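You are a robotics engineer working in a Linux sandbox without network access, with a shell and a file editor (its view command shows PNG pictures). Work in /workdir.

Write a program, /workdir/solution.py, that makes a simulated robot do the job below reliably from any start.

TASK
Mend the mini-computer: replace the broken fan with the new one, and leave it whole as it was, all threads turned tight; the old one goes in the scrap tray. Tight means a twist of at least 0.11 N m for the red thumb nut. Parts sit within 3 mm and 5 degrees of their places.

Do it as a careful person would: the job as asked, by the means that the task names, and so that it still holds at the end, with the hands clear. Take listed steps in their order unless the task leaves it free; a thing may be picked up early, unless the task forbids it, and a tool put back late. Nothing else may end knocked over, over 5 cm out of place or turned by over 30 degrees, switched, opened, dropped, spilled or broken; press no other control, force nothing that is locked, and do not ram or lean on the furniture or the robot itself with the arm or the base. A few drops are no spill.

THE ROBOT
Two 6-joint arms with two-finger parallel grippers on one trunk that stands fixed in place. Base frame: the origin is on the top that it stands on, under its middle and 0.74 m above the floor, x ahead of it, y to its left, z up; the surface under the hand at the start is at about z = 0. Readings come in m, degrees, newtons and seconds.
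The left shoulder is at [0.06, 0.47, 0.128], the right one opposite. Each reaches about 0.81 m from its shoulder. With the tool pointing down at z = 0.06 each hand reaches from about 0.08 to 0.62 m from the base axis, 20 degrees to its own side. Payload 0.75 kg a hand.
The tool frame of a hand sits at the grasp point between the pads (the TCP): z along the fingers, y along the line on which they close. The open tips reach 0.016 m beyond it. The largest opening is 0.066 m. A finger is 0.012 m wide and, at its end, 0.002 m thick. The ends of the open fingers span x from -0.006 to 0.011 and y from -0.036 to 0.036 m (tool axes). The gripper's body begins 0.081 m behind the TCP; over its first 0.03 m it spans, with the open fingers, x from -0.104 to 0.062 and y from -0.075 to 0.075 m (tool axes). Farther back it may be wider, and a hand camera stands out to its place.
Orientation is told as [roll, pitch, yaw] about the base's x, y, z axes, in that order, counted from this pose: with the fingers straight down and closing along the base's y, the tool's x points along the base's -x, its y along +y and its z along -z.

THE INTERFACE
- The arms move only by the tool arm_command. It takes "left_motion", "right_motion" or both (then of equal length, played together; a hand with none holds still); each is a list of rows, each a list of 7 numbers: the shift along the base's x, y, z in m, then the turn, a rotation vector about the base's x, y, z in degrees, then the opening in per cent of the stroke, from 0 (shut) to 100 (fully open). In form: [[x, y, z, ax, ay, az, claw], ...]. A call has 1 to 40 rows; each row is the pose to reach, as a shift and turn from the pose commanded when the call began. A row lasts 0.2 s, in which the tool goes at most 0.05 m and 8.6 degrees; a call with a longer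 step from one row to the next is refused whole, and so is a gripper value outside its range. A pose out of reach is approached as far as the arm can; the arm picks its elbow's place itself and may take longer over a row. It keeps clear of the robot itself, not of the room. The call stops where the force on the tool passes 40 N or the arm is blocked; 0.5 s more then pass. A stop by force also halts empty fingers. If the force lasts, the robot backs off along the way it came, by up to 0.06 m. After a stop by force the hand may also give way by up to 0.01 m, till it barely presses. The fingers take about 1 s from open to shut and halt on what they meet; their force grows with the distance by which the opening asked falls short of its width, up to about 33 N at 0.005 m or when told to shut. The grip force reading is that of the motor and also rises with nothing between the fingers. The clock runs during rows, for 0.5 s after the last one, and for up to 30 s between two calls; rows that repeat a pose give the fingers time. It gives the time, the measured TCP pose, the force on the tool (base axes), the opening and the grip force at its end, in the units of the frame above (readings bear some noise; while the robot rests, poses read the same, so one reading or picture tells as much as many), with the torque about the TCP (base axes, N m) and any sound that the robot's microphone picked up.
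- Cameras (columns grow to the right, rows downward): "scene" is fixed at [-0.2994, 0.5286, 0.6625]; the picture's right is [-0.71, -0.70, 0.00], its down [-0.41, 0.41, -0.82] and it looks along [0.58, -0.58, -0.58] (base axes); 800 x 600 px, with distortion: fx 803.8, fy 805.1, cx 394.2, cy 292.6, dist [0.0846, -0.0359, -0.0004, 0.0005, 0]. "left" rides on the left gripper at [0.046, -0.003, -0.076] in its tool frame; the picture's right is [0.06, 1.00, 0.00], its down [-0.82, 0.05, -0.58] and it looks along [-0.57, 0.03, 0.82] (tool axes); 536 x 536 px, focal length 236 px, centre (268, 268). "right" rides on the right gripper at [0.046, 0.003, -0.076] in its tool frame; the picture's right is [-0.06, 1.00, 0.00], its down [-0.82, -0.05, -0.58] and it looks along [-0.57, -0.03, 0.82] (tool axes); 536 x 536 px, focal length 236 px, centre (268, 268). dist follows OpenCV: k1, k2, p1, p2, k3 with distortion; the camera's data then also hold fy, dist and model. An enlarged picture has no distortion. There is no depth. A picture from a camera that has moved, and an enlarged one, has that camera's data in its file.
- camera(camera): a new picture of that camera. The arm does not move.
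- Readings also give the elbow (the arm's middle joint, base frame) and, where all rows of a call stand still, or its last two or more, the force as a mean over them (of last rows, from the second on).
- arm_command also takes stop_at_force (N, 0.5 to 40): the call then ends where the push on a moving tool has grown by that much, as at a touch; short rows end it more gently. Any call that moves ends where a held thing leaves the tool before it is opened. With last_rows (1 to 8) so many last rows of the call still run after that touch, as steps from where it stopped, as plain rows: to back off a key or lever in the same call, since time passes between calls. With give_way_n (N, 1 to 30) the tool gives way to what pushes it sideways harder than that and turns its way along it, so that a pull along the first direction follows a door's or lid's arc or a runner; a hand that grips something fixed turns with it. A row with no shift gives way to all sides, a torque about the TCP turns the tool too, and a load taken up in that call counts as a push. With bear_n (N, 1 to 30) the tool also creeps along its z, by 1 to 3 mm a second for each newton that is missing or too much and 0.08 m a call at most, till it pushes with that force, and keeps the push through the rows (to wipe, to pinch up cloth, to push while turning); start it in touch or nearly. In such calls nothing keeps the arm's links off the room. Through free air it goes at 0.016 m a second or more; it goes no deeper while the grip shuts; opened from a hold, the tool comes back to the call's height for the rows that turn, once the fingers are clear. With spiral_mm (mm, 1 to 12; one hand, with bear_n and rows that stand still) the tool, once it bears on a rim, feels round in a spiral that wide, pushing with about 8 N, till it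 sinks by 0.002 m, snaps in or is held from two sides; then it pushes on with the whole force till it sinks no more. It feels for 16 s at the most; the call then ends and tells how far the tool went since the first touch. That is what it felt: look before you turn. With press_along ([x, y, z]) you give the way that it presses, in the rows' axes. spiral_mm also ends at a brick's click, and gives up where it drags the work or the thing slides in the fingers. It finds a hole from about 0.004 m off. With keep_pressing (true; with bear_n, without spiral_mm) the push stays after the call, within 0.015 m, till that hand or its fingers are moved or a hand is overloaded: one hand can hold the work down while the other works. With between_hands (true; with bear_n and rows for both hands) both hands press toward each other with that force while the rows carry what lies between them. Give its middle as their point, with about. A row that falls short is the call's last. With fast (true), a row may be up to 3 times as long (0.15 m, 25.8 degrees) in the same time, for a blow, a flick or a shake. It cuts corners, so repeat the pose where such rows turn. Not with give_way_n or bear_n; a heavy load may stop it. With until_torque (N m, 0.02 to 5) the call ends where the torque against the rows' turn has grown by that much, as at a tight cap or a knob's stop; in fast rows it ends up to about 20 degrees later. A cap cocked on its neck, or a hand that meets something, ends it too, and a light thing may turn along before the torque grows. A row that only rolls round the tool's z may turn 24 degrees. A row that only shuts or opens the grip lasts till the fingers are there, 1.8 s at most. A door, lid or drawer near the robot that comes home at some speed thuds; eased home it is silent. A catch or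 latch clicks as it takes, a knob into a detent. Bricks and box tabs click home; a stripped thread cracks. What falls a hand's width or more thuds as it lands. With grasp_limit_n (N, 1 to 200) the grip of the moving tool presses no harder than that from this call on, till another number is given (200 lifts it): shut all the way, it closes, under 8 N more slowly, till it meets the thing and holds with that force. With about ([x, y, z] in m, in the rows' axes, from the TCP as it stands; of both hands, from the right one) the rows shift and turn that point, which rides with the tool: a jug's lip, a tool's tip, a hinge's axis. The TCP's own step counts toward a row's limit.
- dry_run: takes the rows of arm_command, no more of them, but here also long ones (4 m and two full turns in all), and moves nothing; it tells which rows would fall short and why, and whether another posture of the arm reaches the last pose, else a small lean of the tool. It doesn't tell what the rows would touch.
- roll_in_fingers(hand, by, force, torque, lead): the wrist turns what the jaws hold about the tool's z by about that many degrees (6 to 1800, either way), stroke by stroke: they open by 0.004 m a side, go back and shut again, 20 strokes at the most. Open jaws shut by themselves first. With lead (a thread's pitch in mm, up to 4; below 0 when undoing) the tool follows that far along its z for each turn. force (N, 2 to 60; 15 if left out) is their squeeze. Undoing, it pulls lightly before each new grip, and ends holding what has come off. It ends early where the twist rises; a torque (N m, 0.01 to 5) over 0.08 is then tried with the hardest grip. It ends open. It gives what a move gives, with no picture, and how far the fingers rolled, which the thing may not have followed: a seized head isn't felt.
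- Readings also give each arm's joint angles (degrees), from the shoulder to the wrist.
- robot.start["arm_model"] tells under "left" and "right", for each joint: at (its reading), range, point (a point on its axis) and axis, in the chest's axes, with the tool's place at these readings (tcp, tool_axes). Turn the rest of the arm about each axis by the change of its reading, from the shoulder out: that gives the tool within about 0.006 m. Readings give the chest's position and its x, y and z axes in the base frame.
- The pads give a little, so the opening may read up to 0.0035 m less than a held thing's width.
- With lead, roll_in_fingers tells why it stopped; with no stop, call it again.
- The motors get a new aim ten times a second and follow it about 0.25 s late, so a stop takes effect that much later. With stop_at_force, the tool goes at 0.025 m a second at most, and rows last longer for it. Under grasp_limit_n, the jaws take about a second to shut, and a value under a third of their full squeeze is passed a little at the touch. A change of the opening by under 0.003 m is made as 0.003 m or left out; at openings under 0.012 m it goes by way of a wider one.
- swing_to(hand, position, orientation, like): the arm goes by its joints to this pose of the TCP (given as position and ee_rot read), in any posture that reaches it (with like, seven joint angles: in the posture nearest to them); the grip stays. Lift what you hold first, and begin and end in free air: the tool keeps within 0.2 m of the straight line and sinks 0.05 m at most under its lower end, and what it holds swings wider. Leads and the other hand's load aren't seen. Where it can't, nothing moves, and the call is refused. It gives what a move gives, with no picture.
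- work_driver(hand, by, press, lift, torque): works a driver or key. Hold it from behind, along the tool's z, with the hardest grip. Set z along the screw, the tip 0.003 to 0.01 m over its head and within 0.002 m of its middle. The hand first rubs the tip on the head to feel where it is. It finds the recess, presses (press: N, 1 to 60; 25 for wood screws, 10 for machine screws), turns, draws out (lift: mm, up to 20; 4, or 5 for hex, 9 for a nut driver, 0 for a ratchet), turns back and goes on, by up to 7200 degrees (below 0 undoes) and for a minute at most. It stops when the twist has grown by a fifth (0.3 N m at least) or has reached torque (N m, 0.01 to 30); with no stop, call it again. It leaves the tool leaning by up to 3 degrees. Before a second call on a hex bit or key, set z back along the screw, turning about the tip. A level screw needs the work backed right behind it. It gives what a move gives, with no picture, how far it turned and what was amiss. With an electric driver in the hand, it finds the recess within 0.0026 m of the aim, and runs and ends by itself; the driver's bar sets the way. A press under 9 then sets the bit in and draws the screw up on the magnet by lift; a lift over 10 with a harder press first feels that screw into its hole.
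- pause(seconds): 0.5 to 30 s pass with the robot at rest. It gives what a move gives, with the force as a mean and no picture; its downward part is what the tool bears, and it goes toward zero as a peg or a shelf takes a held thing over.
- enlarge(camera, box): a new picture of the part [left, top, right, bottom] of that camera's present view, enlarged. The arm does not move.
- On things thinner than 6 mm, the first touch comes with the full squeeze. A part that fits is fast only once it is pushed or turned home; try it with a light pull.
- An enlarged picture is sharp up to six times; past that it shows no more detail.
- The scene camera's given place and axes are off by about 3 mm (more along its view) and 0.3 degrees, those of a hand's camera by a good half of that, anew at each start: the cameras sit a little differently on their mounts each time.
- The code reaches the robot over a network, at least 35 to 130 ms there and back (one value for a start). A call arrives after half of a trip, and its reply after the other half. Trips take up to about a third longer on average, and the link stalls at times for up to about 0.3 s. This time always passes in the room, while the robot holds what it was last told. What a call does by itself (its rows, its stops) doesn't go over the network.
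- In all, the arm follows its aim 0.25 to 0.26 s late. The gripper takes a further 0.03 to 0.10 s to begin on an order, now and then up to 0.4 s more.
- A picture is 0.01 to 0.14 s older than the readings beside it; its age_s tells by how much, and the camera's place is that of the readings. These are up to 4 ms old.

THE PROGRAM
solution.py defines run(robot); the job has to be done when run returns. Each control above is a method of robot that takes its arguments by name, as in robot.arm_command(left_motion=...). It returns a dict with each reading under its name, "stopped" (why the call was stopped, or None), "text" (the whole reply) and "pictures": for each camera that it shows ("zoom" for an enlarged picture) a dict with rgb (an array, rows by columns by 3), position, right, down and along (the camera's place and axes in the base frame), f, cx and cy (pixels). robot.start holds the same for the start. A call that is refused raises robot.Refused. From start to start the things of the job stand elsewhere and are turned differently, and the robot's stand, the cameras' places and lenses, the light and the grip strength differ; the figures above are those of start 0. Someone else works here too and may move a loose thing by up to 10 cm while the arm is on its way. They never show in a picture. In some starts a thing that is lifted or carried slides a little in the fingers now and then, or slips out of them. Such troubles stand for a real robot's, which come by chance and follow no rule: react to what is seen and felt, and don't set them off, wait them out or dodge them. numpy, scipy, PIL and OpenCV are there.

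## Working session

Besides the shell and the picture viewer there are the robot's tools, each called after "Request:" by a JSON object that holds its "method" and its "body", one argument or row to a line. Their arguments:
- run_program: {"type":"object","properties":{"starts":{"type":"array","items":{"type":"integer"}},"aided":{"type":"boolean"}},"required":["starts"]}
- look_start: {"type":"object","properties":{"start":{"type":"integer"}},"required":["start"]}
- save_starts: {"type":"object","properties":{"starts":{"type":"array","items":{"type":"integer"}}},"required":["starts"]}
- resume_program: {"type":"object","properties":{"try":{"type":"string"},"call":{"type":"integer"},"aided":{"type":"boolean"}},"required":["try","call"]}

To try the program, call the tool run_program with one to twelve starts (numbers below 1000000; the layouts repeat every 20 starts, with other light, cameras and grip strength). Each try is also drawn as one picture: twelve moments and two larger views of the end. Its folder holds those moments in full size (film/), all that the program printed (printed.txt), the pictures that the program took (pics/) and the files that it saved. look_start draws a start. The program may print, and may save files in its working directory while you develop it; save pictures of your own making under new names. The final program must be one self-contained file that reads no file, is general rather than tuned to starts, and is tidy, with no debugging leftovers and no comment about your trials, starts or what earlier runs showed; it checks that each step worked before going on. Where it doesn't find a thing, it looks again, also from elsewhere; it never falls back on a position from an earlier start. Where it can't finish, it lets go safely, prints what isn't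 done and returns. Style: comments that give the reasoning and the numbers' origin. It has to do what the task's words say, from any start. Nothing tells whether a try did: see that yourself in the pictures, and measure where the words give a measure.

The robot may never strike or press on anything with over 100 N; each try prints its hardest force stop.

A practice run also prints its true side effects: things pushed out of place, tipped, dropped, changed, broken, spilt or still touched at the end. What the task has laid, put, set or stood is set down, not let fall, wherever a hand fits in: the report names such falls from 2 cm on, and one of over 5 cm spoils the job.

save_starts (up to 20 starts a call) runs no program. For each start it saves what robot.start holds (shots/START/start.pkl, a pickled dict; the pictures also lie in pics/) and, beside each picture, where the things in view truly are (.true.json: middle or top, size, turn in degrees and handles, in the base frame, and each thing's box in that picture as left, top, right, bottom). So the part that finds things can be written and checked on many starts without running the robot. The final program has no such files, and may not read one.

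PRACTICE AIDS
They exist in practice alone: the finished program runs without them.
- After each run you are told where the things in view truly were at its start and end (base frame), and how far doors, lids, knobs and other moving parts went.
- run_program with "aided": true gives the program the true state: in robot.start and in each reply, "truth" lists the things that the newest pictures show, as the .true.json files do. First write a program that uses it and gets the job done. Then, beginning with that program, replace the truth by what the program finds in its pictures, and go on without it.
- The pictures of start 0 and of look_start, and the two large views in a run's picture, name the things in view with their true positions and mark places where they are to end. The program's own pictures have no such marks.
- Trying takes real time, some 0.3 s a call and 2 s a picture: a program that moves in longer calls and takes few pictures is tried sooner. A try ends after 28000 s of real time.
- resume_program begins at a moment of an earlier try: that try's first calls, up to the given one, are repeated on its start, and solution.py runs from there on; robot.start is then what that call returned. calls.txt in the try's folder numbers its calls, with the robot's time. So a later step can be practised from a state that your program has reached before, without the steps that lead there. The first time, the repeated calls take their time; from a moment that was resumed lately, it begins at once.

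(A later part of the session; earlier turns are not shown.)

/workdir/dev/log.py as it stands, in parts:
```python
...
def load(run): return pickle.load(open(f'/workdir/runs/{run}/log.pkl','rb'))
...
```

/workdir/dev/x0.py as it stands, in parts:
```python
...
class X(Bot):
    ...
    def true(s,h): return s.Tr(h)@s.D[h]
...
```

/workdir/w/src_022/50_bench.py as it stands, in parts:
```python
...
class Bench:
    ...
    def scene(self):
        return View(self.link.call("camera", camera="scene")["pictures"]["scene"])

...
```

```bash
cd /workdir && cat dev/hook.py dev/build.py dev/util.py dev/log.py dev/fits.py; cat w/v2.py w/ask.py
```

```text
# ---- development hook (not part of the program)
import pickle,time,sys,traceback
np.set_printoptions(precision=2,suppress=True,linewidth=200)
LOG=[];_call=Link.call;_locate=locate;_run=run;_T0=time.time();_state=dict(n=0)
def _where():
    f=sys._getframe(2);n=[]
    while f and f.f_code.co_name!='run':
        if f.f_code.co_name not in('<lambda>','send','drive','go','call','<listcomp>','_w'): n.append(f.f_code.co_name)
        f=f.f_back
    return '/'.join(n[::-1])
def _c(self,control,**k):
    _state['link']=self;_state['n']+=1
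    try: r=_call(self,control,**k)
    except Exception as e:
        LOG.append(dict(kind='refused',control=control,args=k,where=_where(),why=str(e)));raise
    e=dict(kind='call',n=_state['n'],control=control,args=k,where=_where(),real=time.time()-_T0,r={a:b for a,b in r.items() if a not in('pictures','text','truth')},truth=r.get('truth'),
        text=[l for l in r.get('text','').split('\n') if not l.startswith(('left','right','chest','time','truth'))])
    if 'job' in _state: e['arms']={a.side:dict(command=a.command.copy(),lag=a.lag.copy(),error=a.error.value.copy(),grip=a.grip.copy(),load=a.load and a.load.name) for a in _state['job'].arms}
    for p in r.get('pictures',{}).values():
        p['id']=len(LOG);e['pic']={a:b for a,b in p.items() if a!='rgb'}
    LOG.append(e);return r
Link.call=_c
def locate(view,shape,guess,doubt):
    t=time.time();f=_locate(view,shape,guess,doubt)
    LOG.append(dict(kind='fit',where=_where(),pic=view.data.get('id'),cam=view.pose.copy(),hidden=cv2.imencode('.png',view.hidden)[1],shape=[k for k,v in globals().items() if v is shape][0],guess=guess.copy(),doubt=np.array(doubt),pose=f.pose.copy(),match=f.match,shown=f.shown,spread=f.spread,t=time.time()-t))
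    return f
_drive=Mover.drive
def _w(self,q,*a,**k):
    q0,lag=self.joints,self.lag.copy();r=_drive(self,q,*a,**k)
    LOG.append(dict(kind='drive',side=self.side,where=_where(),q0=q0,q=q,q1=self.joints,lag=lag,T0=self.chain.forward(q0),T=self.chain.forward(q),T1=self.read,free=k.get('free',True)));return r
Mover.drive=_w
_init=Repair.__init__
def _i(self,robot): _init(self,robot);_state['job']=self;LOG.append(dict(kind='init',mount={a.side:a.mount for a in self.arms},told={a.side:a.told_mount for a in self.arms},start={k:v for k,v in robot.start.items() if k!='pictures'}))
Repair.__init__=_i
_mi=Mishap.__init__
def _m(self,*a): _mi(self,*a);LOG.append(dict(kind='mishap',why=str(a),where=_where()))
Mishap.__init__=_m
_sv=Bench.survey
def _s(self): _sv(self);LOG.append(dict(kind='map',bare=np.packbits(self.bare),poses={t.name+str(i):t.pose.copy() for i,t in enumerate(self.things)}))
Bench.survey=_s
def run(robot):
    try: _run(robot)
    finally:
        pickle.dump(LOG,open('log.pkl','wb'));print('real %.0f s, fits %.0f s'%(time.time()-_T0,sum(e['t'] for e in LOG if e['kind']=='fit')))
"""build.py [extra files...]: concatenates src into solution.py, then the extras"""
import glob,sys
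s=''.join(open(f).read() for f in sorted(glob.glob('/workdir/src/*.py')))
for f in sys.argv[1:]: s+='\n'+open(f).read()
open('/workdir/solution.py','w').write(s);compile(s,'solution.py','exec');print(len(s.split('\n')),'lines')
import glob,pickle,json,sys
def load_src(g,upto='99'):
    for f in sorted(glob.glob('/workdir/src/*.py')):
        if f.split('/')[-1][:2]<=upto: exec(compile(open(f).read(),f,'exec'),g)
    g['np'].set_printoptions(precision=2,suppress=True,linewidth=200)
def draw(g,view,items,scale=1):
    cv2,np=g['cv2'],g['np']
    im=view.data['rgb'][:,:,::-1].copy();im=(255*(im/255)**0.8).astype(np.uint8)
    im[view.hidden>0]=(im[view.hidden>0]*0.7+[60,0,0]).astype(np.uint8)
    im=cv2.resize(im,None,fx=scale,fy=scale,interpolation=cv2.INTER_CUBIC)
    for (E,T),col in zip(items,[(0,255,0),(255,0,255),(0,255,255),(255,255,0)]*5):
        for a in view.crossing(E,T)[1]:
            if abs(a).max()<3000: cv2.circle(im,(int((a[0]+.5)*scale*16-8),int((a[1]+.5)*scale*16-8)),12,col,-1,cv2.LINE_AA,4)
    return im
def sheet(g,ims,cols,sz=None,path='/workdir/w/o.png'):
    cv2,np=g['cv2'],g['np']
    if sz: ims=[cv2.resize(i,(sz,int(sz*i.shape[0]/i.shape[1])),interpolation=cv2.INTER_AREA) for i in ims]
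    H=max(i.shape[0] for i in ims);W=max(i.shape[1] for i in ims)
    ims=[np.pad(i,((0,H-i.shape[0]),(0,W-i.shape[1]),(0,0))) for i in ims]
    while len(ims)%cols: ims.append(ims[0]*0)
    cv2.imwrite(path,np.vstack([np.hstack(ims[i:i+cols]) for i in range(0,len(ims),cols)]))
def plots(grid,cols,w=260,h=230,path='/workdir/w/o.png',line=False):
    """grid: list of (title,[(x,y),...])"""
    import cv2,numpy as np
    ims=[];C=[(0,0,220),(0,160,0),(220,0,0),(0,160,220),(200,0,200),(160,160,0),(0,0,0),(120,120,120),(0,90,140)]
    for t,S in grid:
        im=np.full((h,w,3),255,np.uint8);S=[(np.array(x,float),np.array(y,float)) for x,y in S]
        X=np.concatenate([x for x,y in S]);Y=np.concatenate([y for x,y in S]);x0,x1,y0,y1=X.min(),X.max()+1e-9,Y.min(),Y.max()+1e-9
        f=lambda x,y:(int(8+(x-x0)/(x1-x0)*(w-16)),int(h-16-(y-y0)/(y1-y0)*(h-34)))
        cv2.line(im,f(x0,0),f(x1,0),(200,200,200));cv2.line(im,f(0,y0),f(0,y1),(200,200,200))
        for i,(x,y) in enumerate(S):
            for k,(a,b) in enumerate(zip(x,y)):
                cv2.circle(im,f(a,b),2,C[i%9],-1)
                if line and k: cv2.line(im,f(x[k-1],y[k-1]),f(a,b),C[i%9])
        cv2.putText(im,f'{t} y {y0:.2f}..{y1:.2f}',(3,12),0,.42,(0,0,0));cv2.putText(im,f'x {x0:.2f}..{x1:.2f}',(3,h-3),0,.42,(0,0,0));cv2.rectangle(im,(0,0),(w,h),(0,0,0));ims.append(im)
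    while len(ims)%cols: ims.append(ims[0]*0)
    cv2.imwrite(path,np.vstack([np.hstack(ims[i:i+cols]) for i in range(0,len(ims),cols)]))
def readpose(g,r,h):
    T=g['pose'](r[h+'_position']);T[:3,:3]=g['Rotation'].from_euler('xyz',r[h+'_ee_rot'],degrees=True).as_matrix();return T@g['FINGERS_DOWN']
def rectify(g,v,T,z,half,res,c=(0,0)):
    cv2,np=g['cv2'],g['np'];a=np.arange(-half,half+1e-6,res);X,Y=np.meshgrid(a+c[0],-a+c[1])
    uv=v.project(g['apply'](T,np.stack([X,Y,0*X+z],-1)*1e-3)).astype(np.float32)
    return cv2.remap(v.data['rgb'][:,:,::-1].copy(),uv,None,cv2.INTER_CUBIC)
"""log.py run [from [to]] [-v]: prints a run's log"""
import sys;sys.path.insert(0,'/workdir/dev')
from util import *
load_src(globals(),'25');G=globals()
def load(run): return pickle.load(open(f'/workdir/runs/{run}/log.pkl','rb'))
def short(w): return '/'.join(w.split('/')[-4:])
def P(T): return '(%.1f %.1f %.1f y%.1f t%.1f)'%(*(T[:3,3]*1e3),yaw_of(T),min(tilt_of(T),180-tilt_of(T)))
if __name__=='__main__':
    a=[x for x in sys.argv[1:] if x[0]!='-'];L=load(a[0]);lo=int(a[1]) if len(a)>1 else 0;hi=int(a[2]) if len(a)>2 else 10**6;n=0;last=None
    brief='-b' in sys.argv;fits='-f' in sys.argv
    for i,e in enumerate(L):
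        if e['kind']=='call': n=e['n']
        if not lo<=n<=hi: continue
        if e['kind']=='call':
            top=e['where'].split('/')[0];r=e['r']
            if brief or fits:
                w='/'.join(e['where'].split('/')[:2])
                if brief and w!=last and not w.startswith(('unscrew/turn','unscrew/centre','screw_on/turn','screw_on/centre')): print(n,'t%.0f'%r.get('time_s',0),w)
                last=w
                if r.get('stopped') and 'until_torque' not in e['args']: print(n,'STOP',r['stopped'])
                continue
            if e['control'] in('camera','enlarge'): continue
            h=e['args'].get('hand') or ('left' if 'left_motion' in e['args'] else 'right');T=readpose(G,r,h);rows=e['args'].get(h+'_motion')
            print(n,'t%.0f'%r['time_s'],short(e['where'])[-34:],h[0],len(rows) if rows else e['control'],P(T@FINGERS_DOWN),'F',np.round(r[h+'_ft_force']).astype(int).tolist(),'Tz %.2f'%r[h+'_torque'][2],'w%.1f'%(r[h+'_grip_width']*1e3),r['stopped'] or '',r.get('heard') or '',e['text'] if '-v' in sys.argv else '')
        elif e['kind']=='fit' and not brief:
            d=gap(e['guess'],e['pose']);print('  ',n,'fit#%d'%i,short(e['where'])[-26:],e['shape'][:-6],P(e['pose']),'d',np.round(d*[1e3,1e3,1e3,1,1,1],1).tolist(),'m%.2f s%.2f'%(e['match'],e['shown']))
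        elif e['kind'] in('mishap','refused'): print('  ',n,e['kind'].upper(),e['where'],e['why'][:200])
"""fits.py run cols size fit-indices...: draws fits"""
import sys;sys.path.insert(0,'/workdir/dev')
from log import *
def picfile(run,L,i):
    fs=sorted([f for f in glob.glob(f'/workdir/runs/{run}'+'/pics/*.png') if not f.split('/')[-1].startswith('000_')],key=lambda f:int(f.split('/')[-1].split('_')[0]))
    return fs[sum('pic' in x and x['kind']=='call' for x in L[:i])]
def getview(run,L,e):
    c=L[e['pic']];f=picfile(run,L,e['pic'])
    v=View(dict(c['pic'],rgb=cv2.imread(f)[:,:,::-1].copy()),e['cam']);v.hidden=cv2.imdecode(e['hidden'],0);return v,c['n']
if __name__=='__main__':
    run=sys.argv[1];L=load(run);ims=[];sz=int(sys.argv[3]);crop='-c' in sys.argv
    for i in [x for x in sys.argv[4:] if x[0]!='-']:
        e=L[int(i)];v,n=getview(run,L,e);E=G[e['shape']].edges
        k=2 if crop else 1
        im=draw(G,v,[(E,e['pose'])],k)
        if crop:
            uv=v.crossing(E,e['pose'])[1]*k;c=(uv.max(0)+uv.min(0))/2;h=int(max((uv.max(0)-uv.min(0)).max()*.65,80));im=cv2.getRectSubPix(im,(2*h,2*h),tuple(map(float,c)))
        im=cv2.resize(im,(sz,int(sz*im.shape[0]/im.shape[1])),interpolation=cv2.INTER_AREA);cv2.putText(im,f"#{i} n{n} m{e['match']:.2f}",(4,14),0,.45,(0,255,255));ims.append(im)
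    sheet(G,ims,int(sys.argv[2]))
import sys;sys.path.insert(0,'/workdir/dev')
from fits import *
# usage: v2.py size cols run:i,i run:i ... ; crops round the shape; -r repeats the fit; -n no marks
ims=[];sz=int(sys.argv[1]);cols=int(sys.argv[2])
for a in [x for x in sys.argv[3:] if x[0]!='-']:
    run,ii=a.split(':');L=load(run)
    for i in map(int,ii.split(',')):
        e=L[i];v,n=getview(run,L,e);E=G[e['shape']].edges;T,m=e['pose'],e['match']
        if '-r' in sys.argv: f=locate(v,G[e['shape']],e['guess'],e['doubt']);T,m=f.pose,f.match
        im=draw(G,v,[] if '-n' in sys.argv else [(E,T)],3);uv=np.clip(v.crossing(E,T)[1],0,v.size)*3;c=(uv.max(0)+uv.min(0))/2;h=int(max((uv.max(0)-uv.min(0)).max()*.58,100))
        if '-w' in sys.argv: c,h=v.size*1.5,int(v.size[0]*1.5)
        im=cv2.resize(cv2.getRectSubPix(im,(2*h,2*h),tuple(map(float,c))),(sz,sz),interpolation=cv2.INTER_AREA);cv2.putText(im,f"{run[-3:]}#{i} m{m:.2f}",(4,14),0,.45,(0,255,255));ims.append(im)
sheet(G,ims,cols)
import sys,time;sys.path.insert(0,'/workdir/dev')
from fits import *
ims=[]
for run,i,sh,p in (('022_start13',678,'NEW_FAN',(260,-30,30)),('022_start13',688,'NEW_FAN',(260,-30,30)),('022_start2',691,'OLD_FAN',(260,-30,30)),('022_start2',701,'OLD_FAN',(270,-30,30)),('020_start0',509,'LID',(250,150,30)),('020_start0',-1,'LID',(250,150,30))):
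    L=load(run)
    if i<0: i=[k for k,e in enumerate(L) if e['kind']=='fit' and k>509][0]
    v,n=getview(run,L,L[i]);t=time.time();S=G[sh+'_SHAPE'];f=locate_askew(v,S,np.array(p)*1e-3,0.07);print(run,i,P(f.pose),np.round(apply(f.pose,[0,0,S.top/2])*1e3),'m%.2f s%.2f'%(f.match,f.shown),'%.0f s'%(time.time()-t))
    im=draw(G,v,[(S.edges,f.pose)],3);uv=v.project(f.pose[:3,3])*3;hh=int(max(0.08,S.radius*1.2)/v.pixel_size(f.pose[:3,3])*3)
    ims.append(cv2.resize(cv2.getRectSubPix(im,(2*hh,2*hh),tuple(map(float,uv))),(400,400),interpolation=cv2.INTER_AREA))
sheet(G,ims,3)
```

View /workdir/start0/pics/000_scene.png

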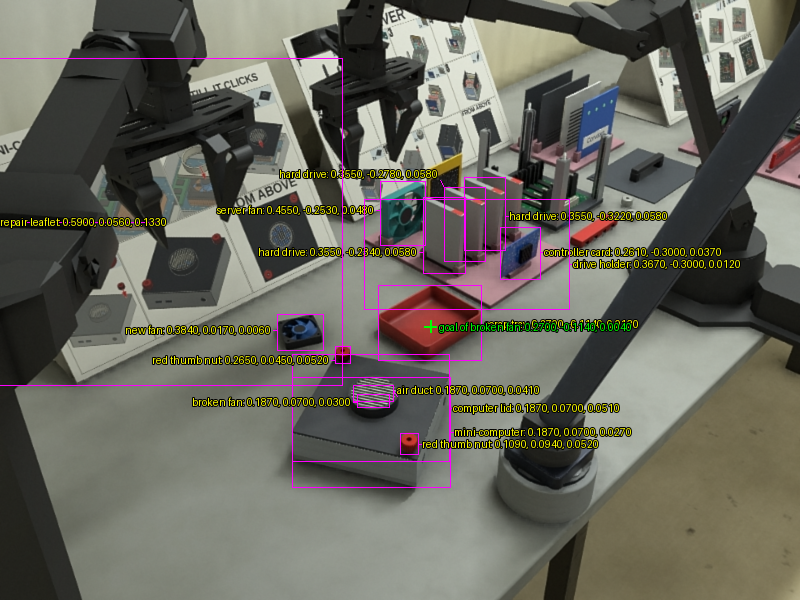

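```bash
cd /workdir && ls runs | tail -30 && ls runs/022_start13 runs/022_start13/film && cat runs/022_start13/printed.txt && cat w/reach.py w/slips.py && python3 - <<'E'
import pickle,numpy as np,json,glob
for s in range(20):
    f=glob.glob(f'/workdir/shots/{s}/pics/*scene*.true.json')[0]
    d=json.load(open(f))
    L=d if isinstance(d,list) else d.get('things',d)
    if s==0: print(L)
    o={}
    for t in L: o[t['name']]=t
    print(s,{k[:12]:(np.round(np.array(v.get('centre',v.get('top')))[:2]*1e3).astype(int).tolist(),round(v.get('yaw',0))) for k,v in o.items() if any(w in k for w in('case','new','tray'))})
E
```

```text
015_start19
016_start19
017_start0
017_start5
017_start7
018_start0
018_start5
018_start7
019_start0
019_start3
019_start5
019_start7
020_start0
020_start3
020_start5
020_start7
021_start3
021_start5
022_start1
022_start11
022_start13
022_start15
022_start17
022_start18
022_start19
022_start2
022_start4
022_start6
022_start8
022_start9
runs/022_start13:
calls.txt
film
film.png
log.pkl
pics
printed.txt
solution.py

runs/022_start13/film:
00_0s.png
01_35s.png
02_69s.png
03_93s.png
04_118s.png
05_148s.png
06_202s.png
07_250s.png
08_309s.png
09_367s.png
10_506s.png
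11_538s.png
While pressing in the new fan: the new fan slipped out of the fingers.
While pressing in the new fan: the new fan isn't where it was.
Not done: pressing in the new fan, putting back the air duct, putting on the lid, screwing on the first nut, screwing on the second nut, putting the case back.
real 828 s, fits 76 s
import sys;sys.path.insert(0,'dev')
from util import *
load_src(globals(),'30')
names=set()
TR={}
for s in range(20):
    th={}
    for f in glob.glob(f'shots/{s}/pics/*.true.json'):
        for t in json.load(open(f))['things']:
            if 'centre' in t: th.setdefault(t['name'],t)
    names|=set(th);TR[s]=th
    st=pickle.load(open(f'shots/{s}/start.pkl','rb'))
    S=[np.array(st['arm_model'][h]['point'][0][:2]) for h in('left','right')]
    d=lambda p:'%3d/%3d'%tuple(norm(np.array(p[:2])-x)*1e3 for x in S)
    g=lambda n:th[n]['centre'] if n in th else [np.nan]*3
    c=th['mini-computer'];W=flat(*c['centre'][:2],0,c['yaw'])
    n=apply(W,[[.058,.058,0],[-.058,-.058,0]])
    try: print(s,c['centre'][:2],int(c['yaw']),'C',d(c['centre']),'N',d(n[0]),d(n[1]),'nutx %.2f'%n[:,0].max(),'F',g('new fan')[:2],d(g('new fan')),'T',g('scrap tray')[:2],d(g('scrap tray')),'L',g('repair leaflet')[:2],'D',g('drive holder')[:2],S[0])
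    except Exception as e: print(s,'?',list(th))
print(names);pickle.dump(TR,open('w/truth.pkl','wb'))
import sys;sys.path.insert(0,'/workdir/dev')
from log import *
NAMES=('mini-computer','air duct','computer lid','new fan','broken fan','red thumb nut')
def tr(e,names=NAMES): return [(t['name'][-7:],np.round(np.array(t['centre'])*1e3).astype(int).tolist(),t['yaw'],t['tilt']) for t in e['truth'] or [] if t['name'] in names and 'centre' in t]
for run in sys.argv[1:]:
    L=load(run);C=[e for e in L if e['kind']=='call']
    for i,e in enumerate(C):
        if 'left the tool' in (e['r'].get('stopped') or ''):
            h='left' if 'left_motion' in e['args'] else 'right';ld=C[i-1]['arms'][h]['load']
            nm={'lid':'computer lid','thumb nut':'red thumb nut'}.get(ld,ld)
            print(run,e['n'],ld,e['r']['stopped'][:18],len(e['args'][h+'_motion']),'rows')
            for k in range(i-4,i+2):
                c=C[k];r=c['r']
                if h+'_position' in r: print('  ',c['n'],'t%.1f'%r['time_s'],short(c['where'])[-24:],P(readpose(G,r,h)@FINGERS_DOWN),'w%.1f'%(r[h+'_grip_width']*1e3),r.get('heard') or '',tr(c,(nm,)))
            print('   later',tr(C[min(i+9,len(C)-1)],(nm,'mini-computer')))
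[{'name': 'mini-computer', 'centre': [0.187, 0.07, 0.027], 'size': [0.14, 0.14, 0.053], 'yaw': -62.0, 'tilt': 0, 'foot_top_z': [0.0, 0.053], 'box': [292, 377, 450, 487]}, {'name': 'air duct', 'centre': [0.187, 0.07, 0.041], 'size': [0.055, 0.055, 0.017], 'yaw': -62.0, 'tilt': 0, 'foot_top_z': [0.032, 0.049], 'box': [353, 385, 393, 401]}, {'name': 'computer lid', 'centre': [0.187, 0.07, 0.051], 'size': [0.14, 0.14, 0.017], 'yaw': -62.0, 'tilt': 0, 'foot_top_z': [0.042, 0.059], 'box': [292, 354, 449, 461]}, {'name': 'new fan', 'centre': [0.384, 0.017, 0.006], 'size': [0.05, 0.05, 0.012], 'yaw': 65.0, 'tilt': 0, 'foot_top_z': [0.0, 0.012], 'box': [277, 314, 323, 350]}, {'name': 'red thumb nut', 'centre': [0.109, 0.094, 0.052], 'size': [0.018, 0.018, 0.014], 'yaw': -62.0, 'tilt': 0, 'foot_top_z': [0.045, 0.059], 'box': [400, 433, 418, 454]}, {'name': 'red thumb nut', 'centre': [0.265, 0.045, 0.052], 'size': [0.018, 0.018, 0.014], 'yaw': -62.0, 'tilt': 0, 'foot_top_z': [0.045, 0.059], 'box': [335, 346, 350, 363]}, {'name': 'broken fan', 'centre': [0.187, 0.07, 0.03], 'size': [0.05, 0.05, 0.012], 'yaw': -62.0, 'tilt': 0, 'foot_top_z': [0.024, 0.036], 'box': [357, 394, 389, 407]}, {'name': 'scrap tray', 'top': [0.27, -0.114, 0.004], 'size': [0.104, 0.089], 'yaw': 88.0}, {'name': 'hard drive', 'centre': [0.355, -0.234, 0.058], 'size': [0.009, 0.07, 0.1], 'yaw': -90.0, 'tilt': 0, 'foot_top_z': [0.008, 0.108], 'box': [423, 197, 465, 273]}, {'name': 'scrap tray', 'centre': [0.27, -0.114, 0.013], 'size': [0.11, 0.095, 0.026], 'yaw': 88.0, 'tilt': 0, 'foot_top_z': [0.0, 0.026], 'box': [378, 285, 481, 360]}, {'name': 'hard drive', 'centre': [0.355, -0.278, 0.058], 'size': [0.009, 0.07, 0.1], 'yaw': -90.0, 'tilt': 0, 'foot_top_z': [0.008, 0.108], 'box': [444, 187, 485, 261]}, {'name':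 'server fan', 'centre': [0.455, -0.253, 0.048], 'size': [0.08, 0.015, 0.08], 'yaw': -90.0, 'tilt': 0, 'foot_top_z': [0.008, 0.088], 'box': [380, 181, 425, 245]}, {'name': 'hard drive', 'centre': [0.355, -0.322, 0.058], 'size': [0.009, 0.07, 0.1], 'yaw': -90.0, 'tilt': 0, 'foot_top_z': [0.008, 0.108], 'box': [464, 177, 505, 250]}, {'name': 'controller card', 'centre': [0.261, -0.3, 0.037], 'size': [0.084, 0.008, 0.058], 'yaw': -90.0, 'tilt': 2, 'foot_top_z': [0.008, 0.066], 'box': [500, 227, 540, 279]}, {'name': 'repair leaflet', 'centre': [0.59, 0.056, 0.133], 'size': [0.42, 0.193, 0.265], 'yaw': -92.0, 'tilt': 0, 'foot_top_z': [0.0, 0.265], 'box': [-20, 58, 342, 385]}, {'name': 'drive holder', 'centre': [0.367, -0.3, 0.012], 'size': [0.19, 0.255, 0.024], 'yaw': -90.0, 'tilt': 0, 'foot_top_z': [0.0, 0.024], 'box': [364, 199, 569, 309]}]
0 {'new fan': ([384, 17], 65), 'scrap tray': ([270, -114], 88)}
1 {'new fan': ([293, 8], -80), 'scrap tray': ([413, 46], -47)}
2 {'new fan': ([312, -158], -97), 'scrap tray': ([156, -140], 60)}
3 {'new fan': ([249, 113], 17), 'scrap tray': ([339, -113], 31)}
4 {'new fan': ([296, -205], 66), 'scrap tray': ([380, -23], -35)}
5 {'new fan': ([380, 227], -65), 'scrap tray': ([187, -14], 42)}
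6 {'new fan': ([222, -69], 21), 'scrap tray': ([377, -108], -98)}
7 {'new fan': ([220, 70], -144), 'scrap tray': ([286, -106], 31)}
8 {'new fan': ([167, -115], 160), 'scrap tray': ([290, -205], -23)}
9 {'new fan': ([423, -150], -113), 'scrap tray': ([244, -204], 94)}
10 {'new fan': ([170, -137], -142), 'scrap tray': ([363, -58], -84)}
11 {'new fan': ([193, -65], 76), 'scrap tray': ([387, -151], 155)}
12 {'new fan': ([158, 2], 57), 'scrap tray': ([329, -126], -170)}
13 {'new fan': ([315, -155], -10), 'scrap tray': ([219, 189], 166)}
14 {'new fan': ([147, -115], -122), 'scrap tray': ([305, -115], -70)}
15 {'new fan': ([287, -36], 123), 'scrap tray': ([449, -56], -19)}
16 {'new fan': ([137, -166], 85), 'scrap tray': ([332, -161], 108)}
17 {'new fan': ([135, -68], -49), 'scrap tray': ([377, -146], 163)}
18 {'new fan': ([203, -94], -29), 'scrap tray': ([362, -229], 95)}
19 {'new fan': ([160, 9], -52), 'scrap tray': ([304, -64], 77)}
```

```bash
cd /workdir && python3 w/reach.py; ls runs/022_start13/pics | head -5; python3 w/slips.py 022_start2 022_start8 022_start13 020_start0 2>&1 | cut -c1-200
```

```text
0 [0.187, 0.07] -62 C 419/554 N 471/555 379/566 nutx 0.27 F [0.384, 0.017] 556/584 T [0.27, -0.114] 620/413 L [0.59, 0.056] D [0.367, -0.3] [0.06 0.47]
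1 [0.319, 0.28] -56 C 321/793 N 396/809 249/786 nutx 0.40 F [0.293, 0.008] 517/531 T [0.413, 0.046] 551/625 L [nan, nan] D [0.368, -0.2] [0.06 0.47]
2 [0.345, 0.019] -68 C 533/565 N 602/582 468/561 nutx 0.42 F [0.312, -0.158] 676/401 T [0.156, -0.14] 617/343 L [0.568, -0.062] D [0.318, -0.4] [0.06 0.47]
3 [0.41, 0.174] -42 C 458/732 N 521/778 402/693 nutx 0.49 F [0.249, 0.113] 403/612 T [0.339, -0.113] 646/453 L [0.633, 0.028] D [0.368, -0.3] [0.06 0.47]
4 [0.191, -0.054] -111 C 540/436 N 621/378 459/500 nutx 0.22 F [0.296, -0.205] 715/354 T [0.38, -0.023] 587/549 L [nan, nan] D [0.367, -0.4] [0.06 0.47]
5 ? ['mini-computer', 'air duct', 'computer lid', 'new fan', 'red thumb nut', 'broken fan', 'server frame', 'vented panel', 'front panel', 'panel holder', 'server leaflet', 'hard drive', 'dust screen']
6 [0.33, 0.088] -100 C 467/619 N 549/584 385/663 nutx 0.38 F [0.222, -0.069] 562/432 T [0.377, -0.108] 659/481 L [nan, nan] D [0.368, -0.3] [0.06 0.47]
7 [0.392, 0.151] -82 C 460/704 N 541/696 379/721 nutx 0.46 F [0.22, 0.07] 430/563 T [0.286, -0.106] 618/428 L [0.65, 0.019] D [0.367, -0.3] [0.06 0.47]
8 [0.206, 0.099] -94 C 398/587 N 476/545 322/637 nutx 0.26 F [0.167, -0.115] 594/370 T [0.29, -0.205] 713/350 L [0.568, -0.074] D [0.317, -0.45] [0.06 0.47]
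9 [0.304, 0.112] -128 C 433/631 N 507/561 362/703 nutx 0.31 F [0.423, -0.15] 718/483 T [0.244, -0.204] 698/323 L [0.633, -0.075] D [0.367, -0.4] [0.06 0.47]
10 [0.264, 0.093] -174 C 428/598 N 466/521 404/676 nutx 0.32 F [0.17, -0.137] 616/350 T [0.363, -0.058] 608/511 L [0.613, 0.164] D [0.368, -0.3] [0.06 0.47]
11 [0.365, 0.049] -120 C 519/601 N 597/547 444/662 nutx 0.39 F [0.193, -0.065] 551/426 T [0.387, -0.151] 701/456 L [0.603, -0.002] D [0.367, -0.35] [0.06 0.47]
12 [0.322, 0.097] -102 C 455/624 N 537/585 373/671 nutx 0.37 F [0.158, 0.002] 478/482 T [0.329, -0.126] 653/436 L [0.569, 0.058] D [0.318, -0.3] [0.06 0.47]
13 [0.252, -0.011] -73 C 517/497 N 582/496 458/511 nutx 0.32 F [0.315, -0.155] 675/405 T [0.219, 0.189] 322/677 L [0.612, 0.053] D [0.367, -0.35] [0.06 0.47]
14 [0.25, 0.075] -23 C 438/577 N 451/634 440/526 nutx 0.33 F [0.147, -0.115] 591/365 T [0.305, -0.115] 634/431 L [nan, nan] D [0.368, -0.3] [0.06 0.47]
15 [0.312, 0.121] -177 C 430/642 N 454/565 420/720 nutx 0.37 F [0.287, -0.036] 554/489 T [0.449, -0.056] 654/568 L [nan, nan] D [0.367, -0.25] [0.06 0.47]
16 [0.338, 0.148] -51 C 425/677 N 488/707 369/656 nutx 0.42 F [0.137, -0.166] 640/313 T [0.332, -0.161] 687/411 L [0.602, -0.039] D [nan, nan] [0.06 0.47]
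17 [0.355, 0.061] -55 C 504/607 N 565/638 449/585 nutx 0.44 F [0.135, -0.068] 543/408 T [0.377, -0.146] 692/453 L [0.575, 0.09] D [0.317, -0.35] [0.06 0.47]
18 [0.374, -0.028] -27 C 588/542 N 614/609 574/478 nutx 0.45 F [0.203, -0.094] 581/402 T [0.362, -0.229] 761/386 L [nan, nan] D [0.368, -0.4] [0.06 0.47]
19 ? ['mini-computer', 'air duct', 'computer lid', 'new fan', 'red thumb nut', 'broken fan', 'server frame', 'hard drive', 'dust screen', 'front panel', 'vented panel', 'drive comb', 'server leaflet']
{'hard drive', 'dust screen', 'server leaflet', 'server frame', 'computer lid', 'new fan', 'front panel', 'scrap tray', 'air duct', 'drive comb', 'vented panel', 'broken fan', 'mini-computer', 'repair leaflet', 'server fan', 'drive holder', 'panel holder', 'controller card', 'red thumb nut'}
000_left.json
000_left.png
000_right.json
000_right.png
000_scene.json
022_start2 413 broken fan stopped in row 5 ( 9 rows
   409 t491.7 _old_fan/fetch/take/lift (326.0 -4.0 57.8 y2.5 t2.3) w48.8 pop [('ken fan', [323, 2, 40], -87.0, 0)]
   410 t492.5 _old_fan/fetch/take/lift (326.1 -3.9 69.5 y2.2 t2.3) w48.8  [('ken fan', [323, 2, 52], -87.0, 0)]
   412 t494.3 scrap_old_fan/travel (326.1 -3.9 90.9 y2.1 t2.2) w48.8  [('ken fan', [324, 2, 73], -88.0, 1)]
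   413 t496.3 scrap_old_fan/travel (240.7 -48.7 104.8 y29.1 t0.9) w0.0  [('ken fan', [282, -11, 28], -87.0, 27)]
   414 t497.3 recover/set_fingers (239.9 -48.5 104.8 y29.1 t1.1) w13.9  [('ken fan', [282, -11, 28], -87.0, 27)]
   later [('omputer', [323, 2, 27], -87.0, 0), ('ken fan', [282, -11, 28], -87.0, 27)]
022_start8 371 broken fan stopped in row 8 ( 8 rows
   367 t445.6 _old_fan/fetch/take/lift (200.6 103.2 49.7 y-96.6 t1.1) w48.8 pop [('ken fan', [202, 105, 36], -96.0, 0)]
   368 t446.6 _old_fan/fetch/take/lift (201.0 104.2 61.5 y-96.7 t0.9) w48.8  [('ken fan', [203, 106, 47], -96.0, 1)]
   370 t448.7 an/fetch/set_down/travel (200.6 103.5 87.7 y-96.7 t0.9) w48.8  [('ken fan', [203, 106, 74], -96.0, 1)]
   371 t451.3 an/fetch/set_down/travel (236.4 -39.9 86.3 y-96.5 t1.5) w0.0  [('ken fan', [240, -19, 6], -110.0, 0)]
   372 t452.3 recover/set_fingers (236.9 -40.1 86.2 y-96.5 t1.3) w13.9  [('ken fan', [240, -19, 6], -110.0, 0)]
   later [('omputer', [202, 105, 27], -96.0, 0), ('ken fan', [240, -19, 6], -110.0, 0)]
022_start13 403 new fan stopped in row 6 ( 6 rows
   399 t490.7 fit/fetch/take/lift (312.3 -151.2 33.1 y169.5 t0.4) w48.7  [('new fan', [316, -153, 16], -11.0, 0)]
   400 t491.7 fit/fetch/take/lift (311.3 -150.6 44.8 y169.5 t0.4) w48.7  [('new fan', [315, -152, 27], -11.0, 0)]
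   402 t493.6 it/enter/overlook/travel (311.8 -151.0 91.6 y169.4 t0.5) w48.7  [('new fan', [316, -152, 74], -11.0, 1)]
   403 t496.2 it/enter/overlook/travel (234.4 -14.9 152.0 y-163.1 t0.9) w0.0  [('new fan', [244, -54, 30], 11.0, 24)]
   404 t497.2 recover/set_fingers (234.4 -14.9 152.0 y-163.1 t0.9) w14.1  [('new fan', [244, -54, 30], 11.0, 24)]
   later [('omputer', [251, -11, 27], -74.0, 0), ('new fan', [244, -54, 30], 11.0, 24)]
020_start0 317 lid stopped in row 5 ( 7 rows
   313 t388.9 put_aside/take/lift (183.6 68.5 68.2 y-108.1 t0.1) w53.5  [('ter lid', [185, 73, 54], -61.0, 0)]
   314 t389.9 put_aside/take/lift (183.3 69.9 79.3 y-108.2 t0.2) w53.5  [('ter lid', [185, 74, 66], -61.0, 1)]
   316 t391.0 ut_aside/set_down/travel (183.1 70.2 87.9 y-108.1 t0.2) w53.5  [('ter lid', [185, 74, 74], -61.0, 1)]
   317 t393.2 ut_aside/set_down/travel (272.6 182.4 95.8 y-107.8 t0.8) w0.0  [('ter lid', [230, 115, 52], -62.0, 8)]
   318 t394.2 recover/set_fingers (272.8 182.5 95.9 y-107.7 t0.9) w13.9  [('ter lid', [230, 115, 52], -62.0, 8)]
   later [('omputer', [186, 73, 27], -61.0, 0), ('ter lid', [230, 115, 52], -62.0, 8)]
```

```bash
cd /workdir && python3 - <<'E'
import cv2,numpy as np,glob
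ims=[]
for s in range(20):
    f=glob.glob(f'shots/{s}/pics/*scene.png')[0]
    im=cv2.imread(f)[150:600,60:660];im=cv2.resize(im,(400,300),interpolation=cv2.INTER_AREA);cv2.putText(im,str(s),(5,20),0,.7,(0,255,255),2);ims.append(im)
cv2.imwrite('w/o.png',np.vstack([np.hstack(ims[i:i+4]) for i in range(0,20,4)]))
E
```

```text
(no output)
```

View /workdir/w/o.png

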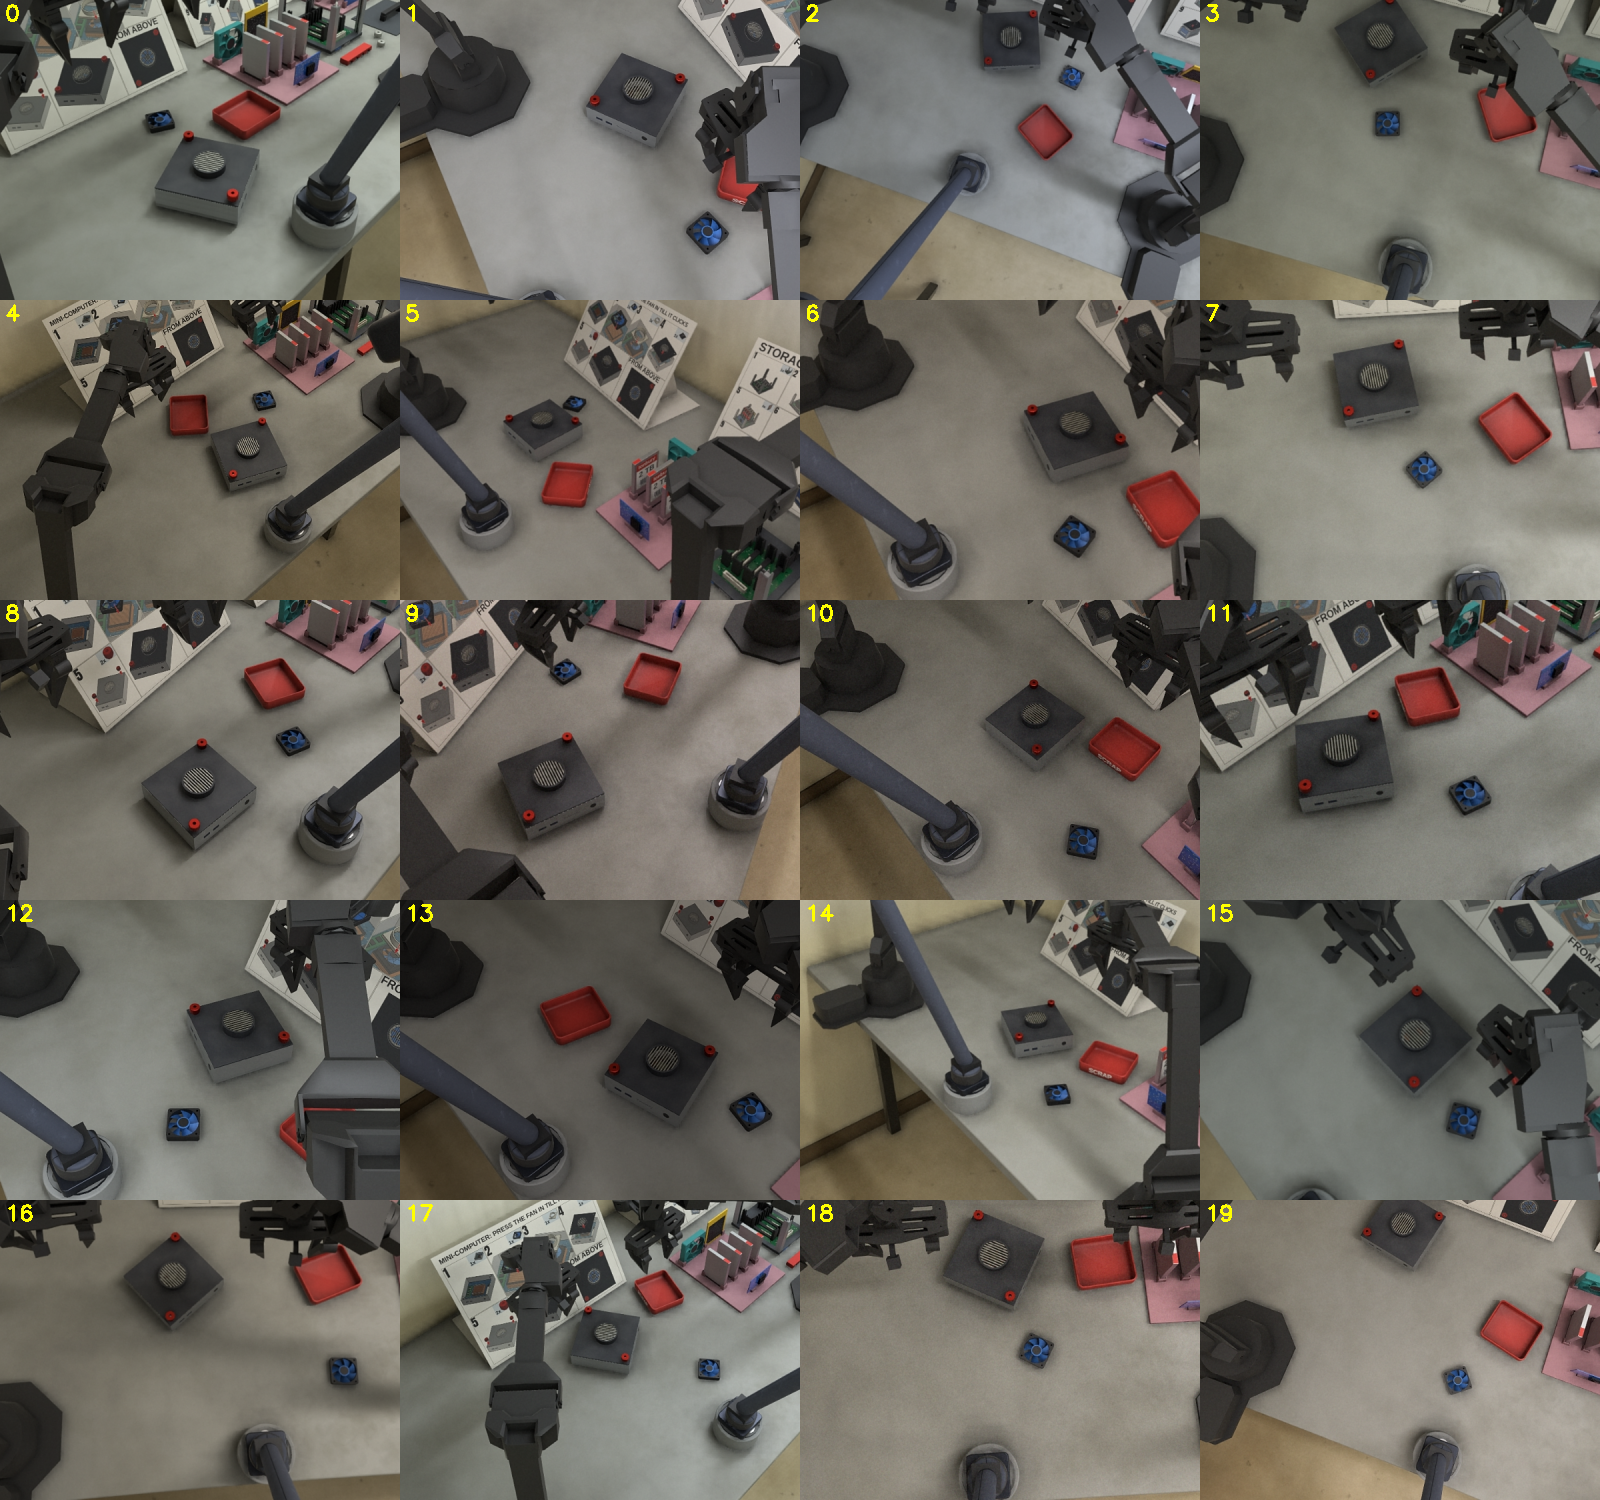

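```bash
cd /workdir && python3 dev/log.py 022_start9 -f | grep -n "CASE" | sed -n 1,30p | cut -c1-170
```

```text
53:   325 fit#511 ake/approach/overlook/look CASE (302.3 116.5 0.6 y54.0 t0.3) d [-2.5, 0.1, 0.6, 0.3, 0.1, -0.5] m0.95 s0.89
54:   327 fit#515 t_aside/take/approach/look CASE (303.4 116.5 -0.1 y54.5 t0.2) d [0.6, 0.8, -0.1, -0.2, 0.0, 0.5] m0.80 s0.68
56:   334 fit#529 put_aside/take/lift CASE (303.2 116.5 0.2 y54.6 t0.2) d [-0.2, -0.3, -3.8, 0.2, -0.1, 0.1] m0.83 s0.48
59:   357 fit#571 ake/approach/overlook/look CASE (304.1 115.7 -0.2 y54.0 t0.3) d [0.7, -1.0, -0.2, -0.2, -0.1, -0.4] m0.94 s0.90
60:   359 fit#575 fetch/take/approach/look CASE (304.4 116.9 0.2 y54.6 t0.0) d [0.7, 0.5, 0.2, 0.0, 0.0, 0.6] m0.89 s0.54
62:   366 fit#589 ap_old_fan/fetch/take/lift CASE (304.6 116.6 0.3 y54.5 t0.1) d [0.2, -0.2, -3.7, -0.0, 0.1, -0.2] m0.84 s0.49
64:   381 fit#618 ld_fan/fetch/set_down/look CASE (300.7 125.4 -0.4 y56.4 t0.1) d [-3.6, 8.5, -0.4, -0.0, 0.1, 1.7] m0.75 s0.02
67:   389 fit#635 fetch/take/approach/look CASE (299.7 108.0 0.3 y50.9 t3.0) d [-4.7, -8.8, 0.3, 0.4, 2.9, -3.7] m0.82 s0.81
77:   418 fit#694 crap_old_fan/set_down/look CASE (311.4 115.9 2.7 y50.5 t1.1) d [7.1, -0.9, 2.7, 1.0, 0.5, -4.2] m0.65 s1.00
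79:   427 fit#710 fetch/take/approach/look CASE (300.2 122.8 2.2 y49.4 t1.1) d [-4.2, 5.9, 2.2, -1.1, -0.2, -5.3] m0.48 s0.63
82:   429 fit#716 fetch/take/approach/look CASE (304.5 128.4 5.3 y49.6 t3.1) d [0.1, 11.6, 5.3, 3.1, -0.7, -5.0] m0.52 s0.67
88:   459 fit#775 fetch/take/approach/look CASE (308.8 93.4 0.0 y54.1 t0.0) d [4.4, -23.5, 0.0, 0.0, 0.0, -0.5] m0.43 s0.03
91:   461 fit#781 fetch/take/approach/look CASE (308.6 93.1 0.0 y57.1 t0.0) d [4.2, -23.7, 0.0, -0.0, -0.0, 2.4] m0.40 s0.02
96:   471 fit#803 fit/enter/overlook/look CASE (303.7 116.2 0.1 y54.0 t0.1) d [-0.6, -0.7, 0.1, -0.0, -0.0, -0.7] m0.96 s0.61
98:   474 fit#810 fit/enter/aim/look CASE (304.5 116.7 0.4 y54.5 t0.3) d [0.9, 0.4, 0.4, 0.2, -0.1, 0.6] m0.84 s0.45
100:   486 fit#835 nter/height_over_seat/look CASE (304.4 116.1 0.1 y54.4 t0.1) d [-0.0, -0.3, 0.1, 0.1, 0.1, -0.1] m0.87 s0.32
101:   491 fit#844 fit/look CASE (304.4 115.9 -0.0 y54.6 t0.3) d [-0.1, -0.1, -0.0, -0.3, 0.1, 0.1] m0.84 s0.64
107:   510 fit#882 fit/enter/overlook/look CASE (303.0 116.4 0.3 y54.1 t0.0) d [-1.6, 0.2, 0.3, 0.0, 0.0, -0.5] m0.96 s0.58
109:   513 fit#889 fit/enter/aim/look CASE (303.3 116.7 -0.7 y54.7 t0.3) d [0.2, 0.3, -0.7, 0.2, -0.1, 0.6] m0.78 s0.47
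111:   528 fit#920 nter/height_over_seat/look CASE (303.7 116.0 -0.1 y54.6 t0.3) d [0.5, -0.4, -0.1, 0.2, 0.2, -0.1] m0.76 s0.37
112:   532 fit#927 fit/look CASE (303.4 116.2 0.0 y54.4 t0.2) d [-0.6, 0.3, 0.0, -0.1, -0.2, -0.2] m0.81 s0.66
118:   549 fit#961 fit/enter/aim/look CASE (302.7 116.8 -0.5 y54.2 t0.2) d [-0.4, 0.4, -0.5, 0.1, -0.2, -0.2] m0.89 s0.16
120:   553 fit#970 fit/enter/aim/look CASE (303.2 117.2 0.2 y54.4 t0.4) d [0.8, 0.7, 0.2, 0.4, 0.1, 0.2] m0.98 s0.23
```

```bash
cd /workdir && python3 w/v2.py 600 2 022_start9:511,571,803,810 -n
```

```text
(no output)
```

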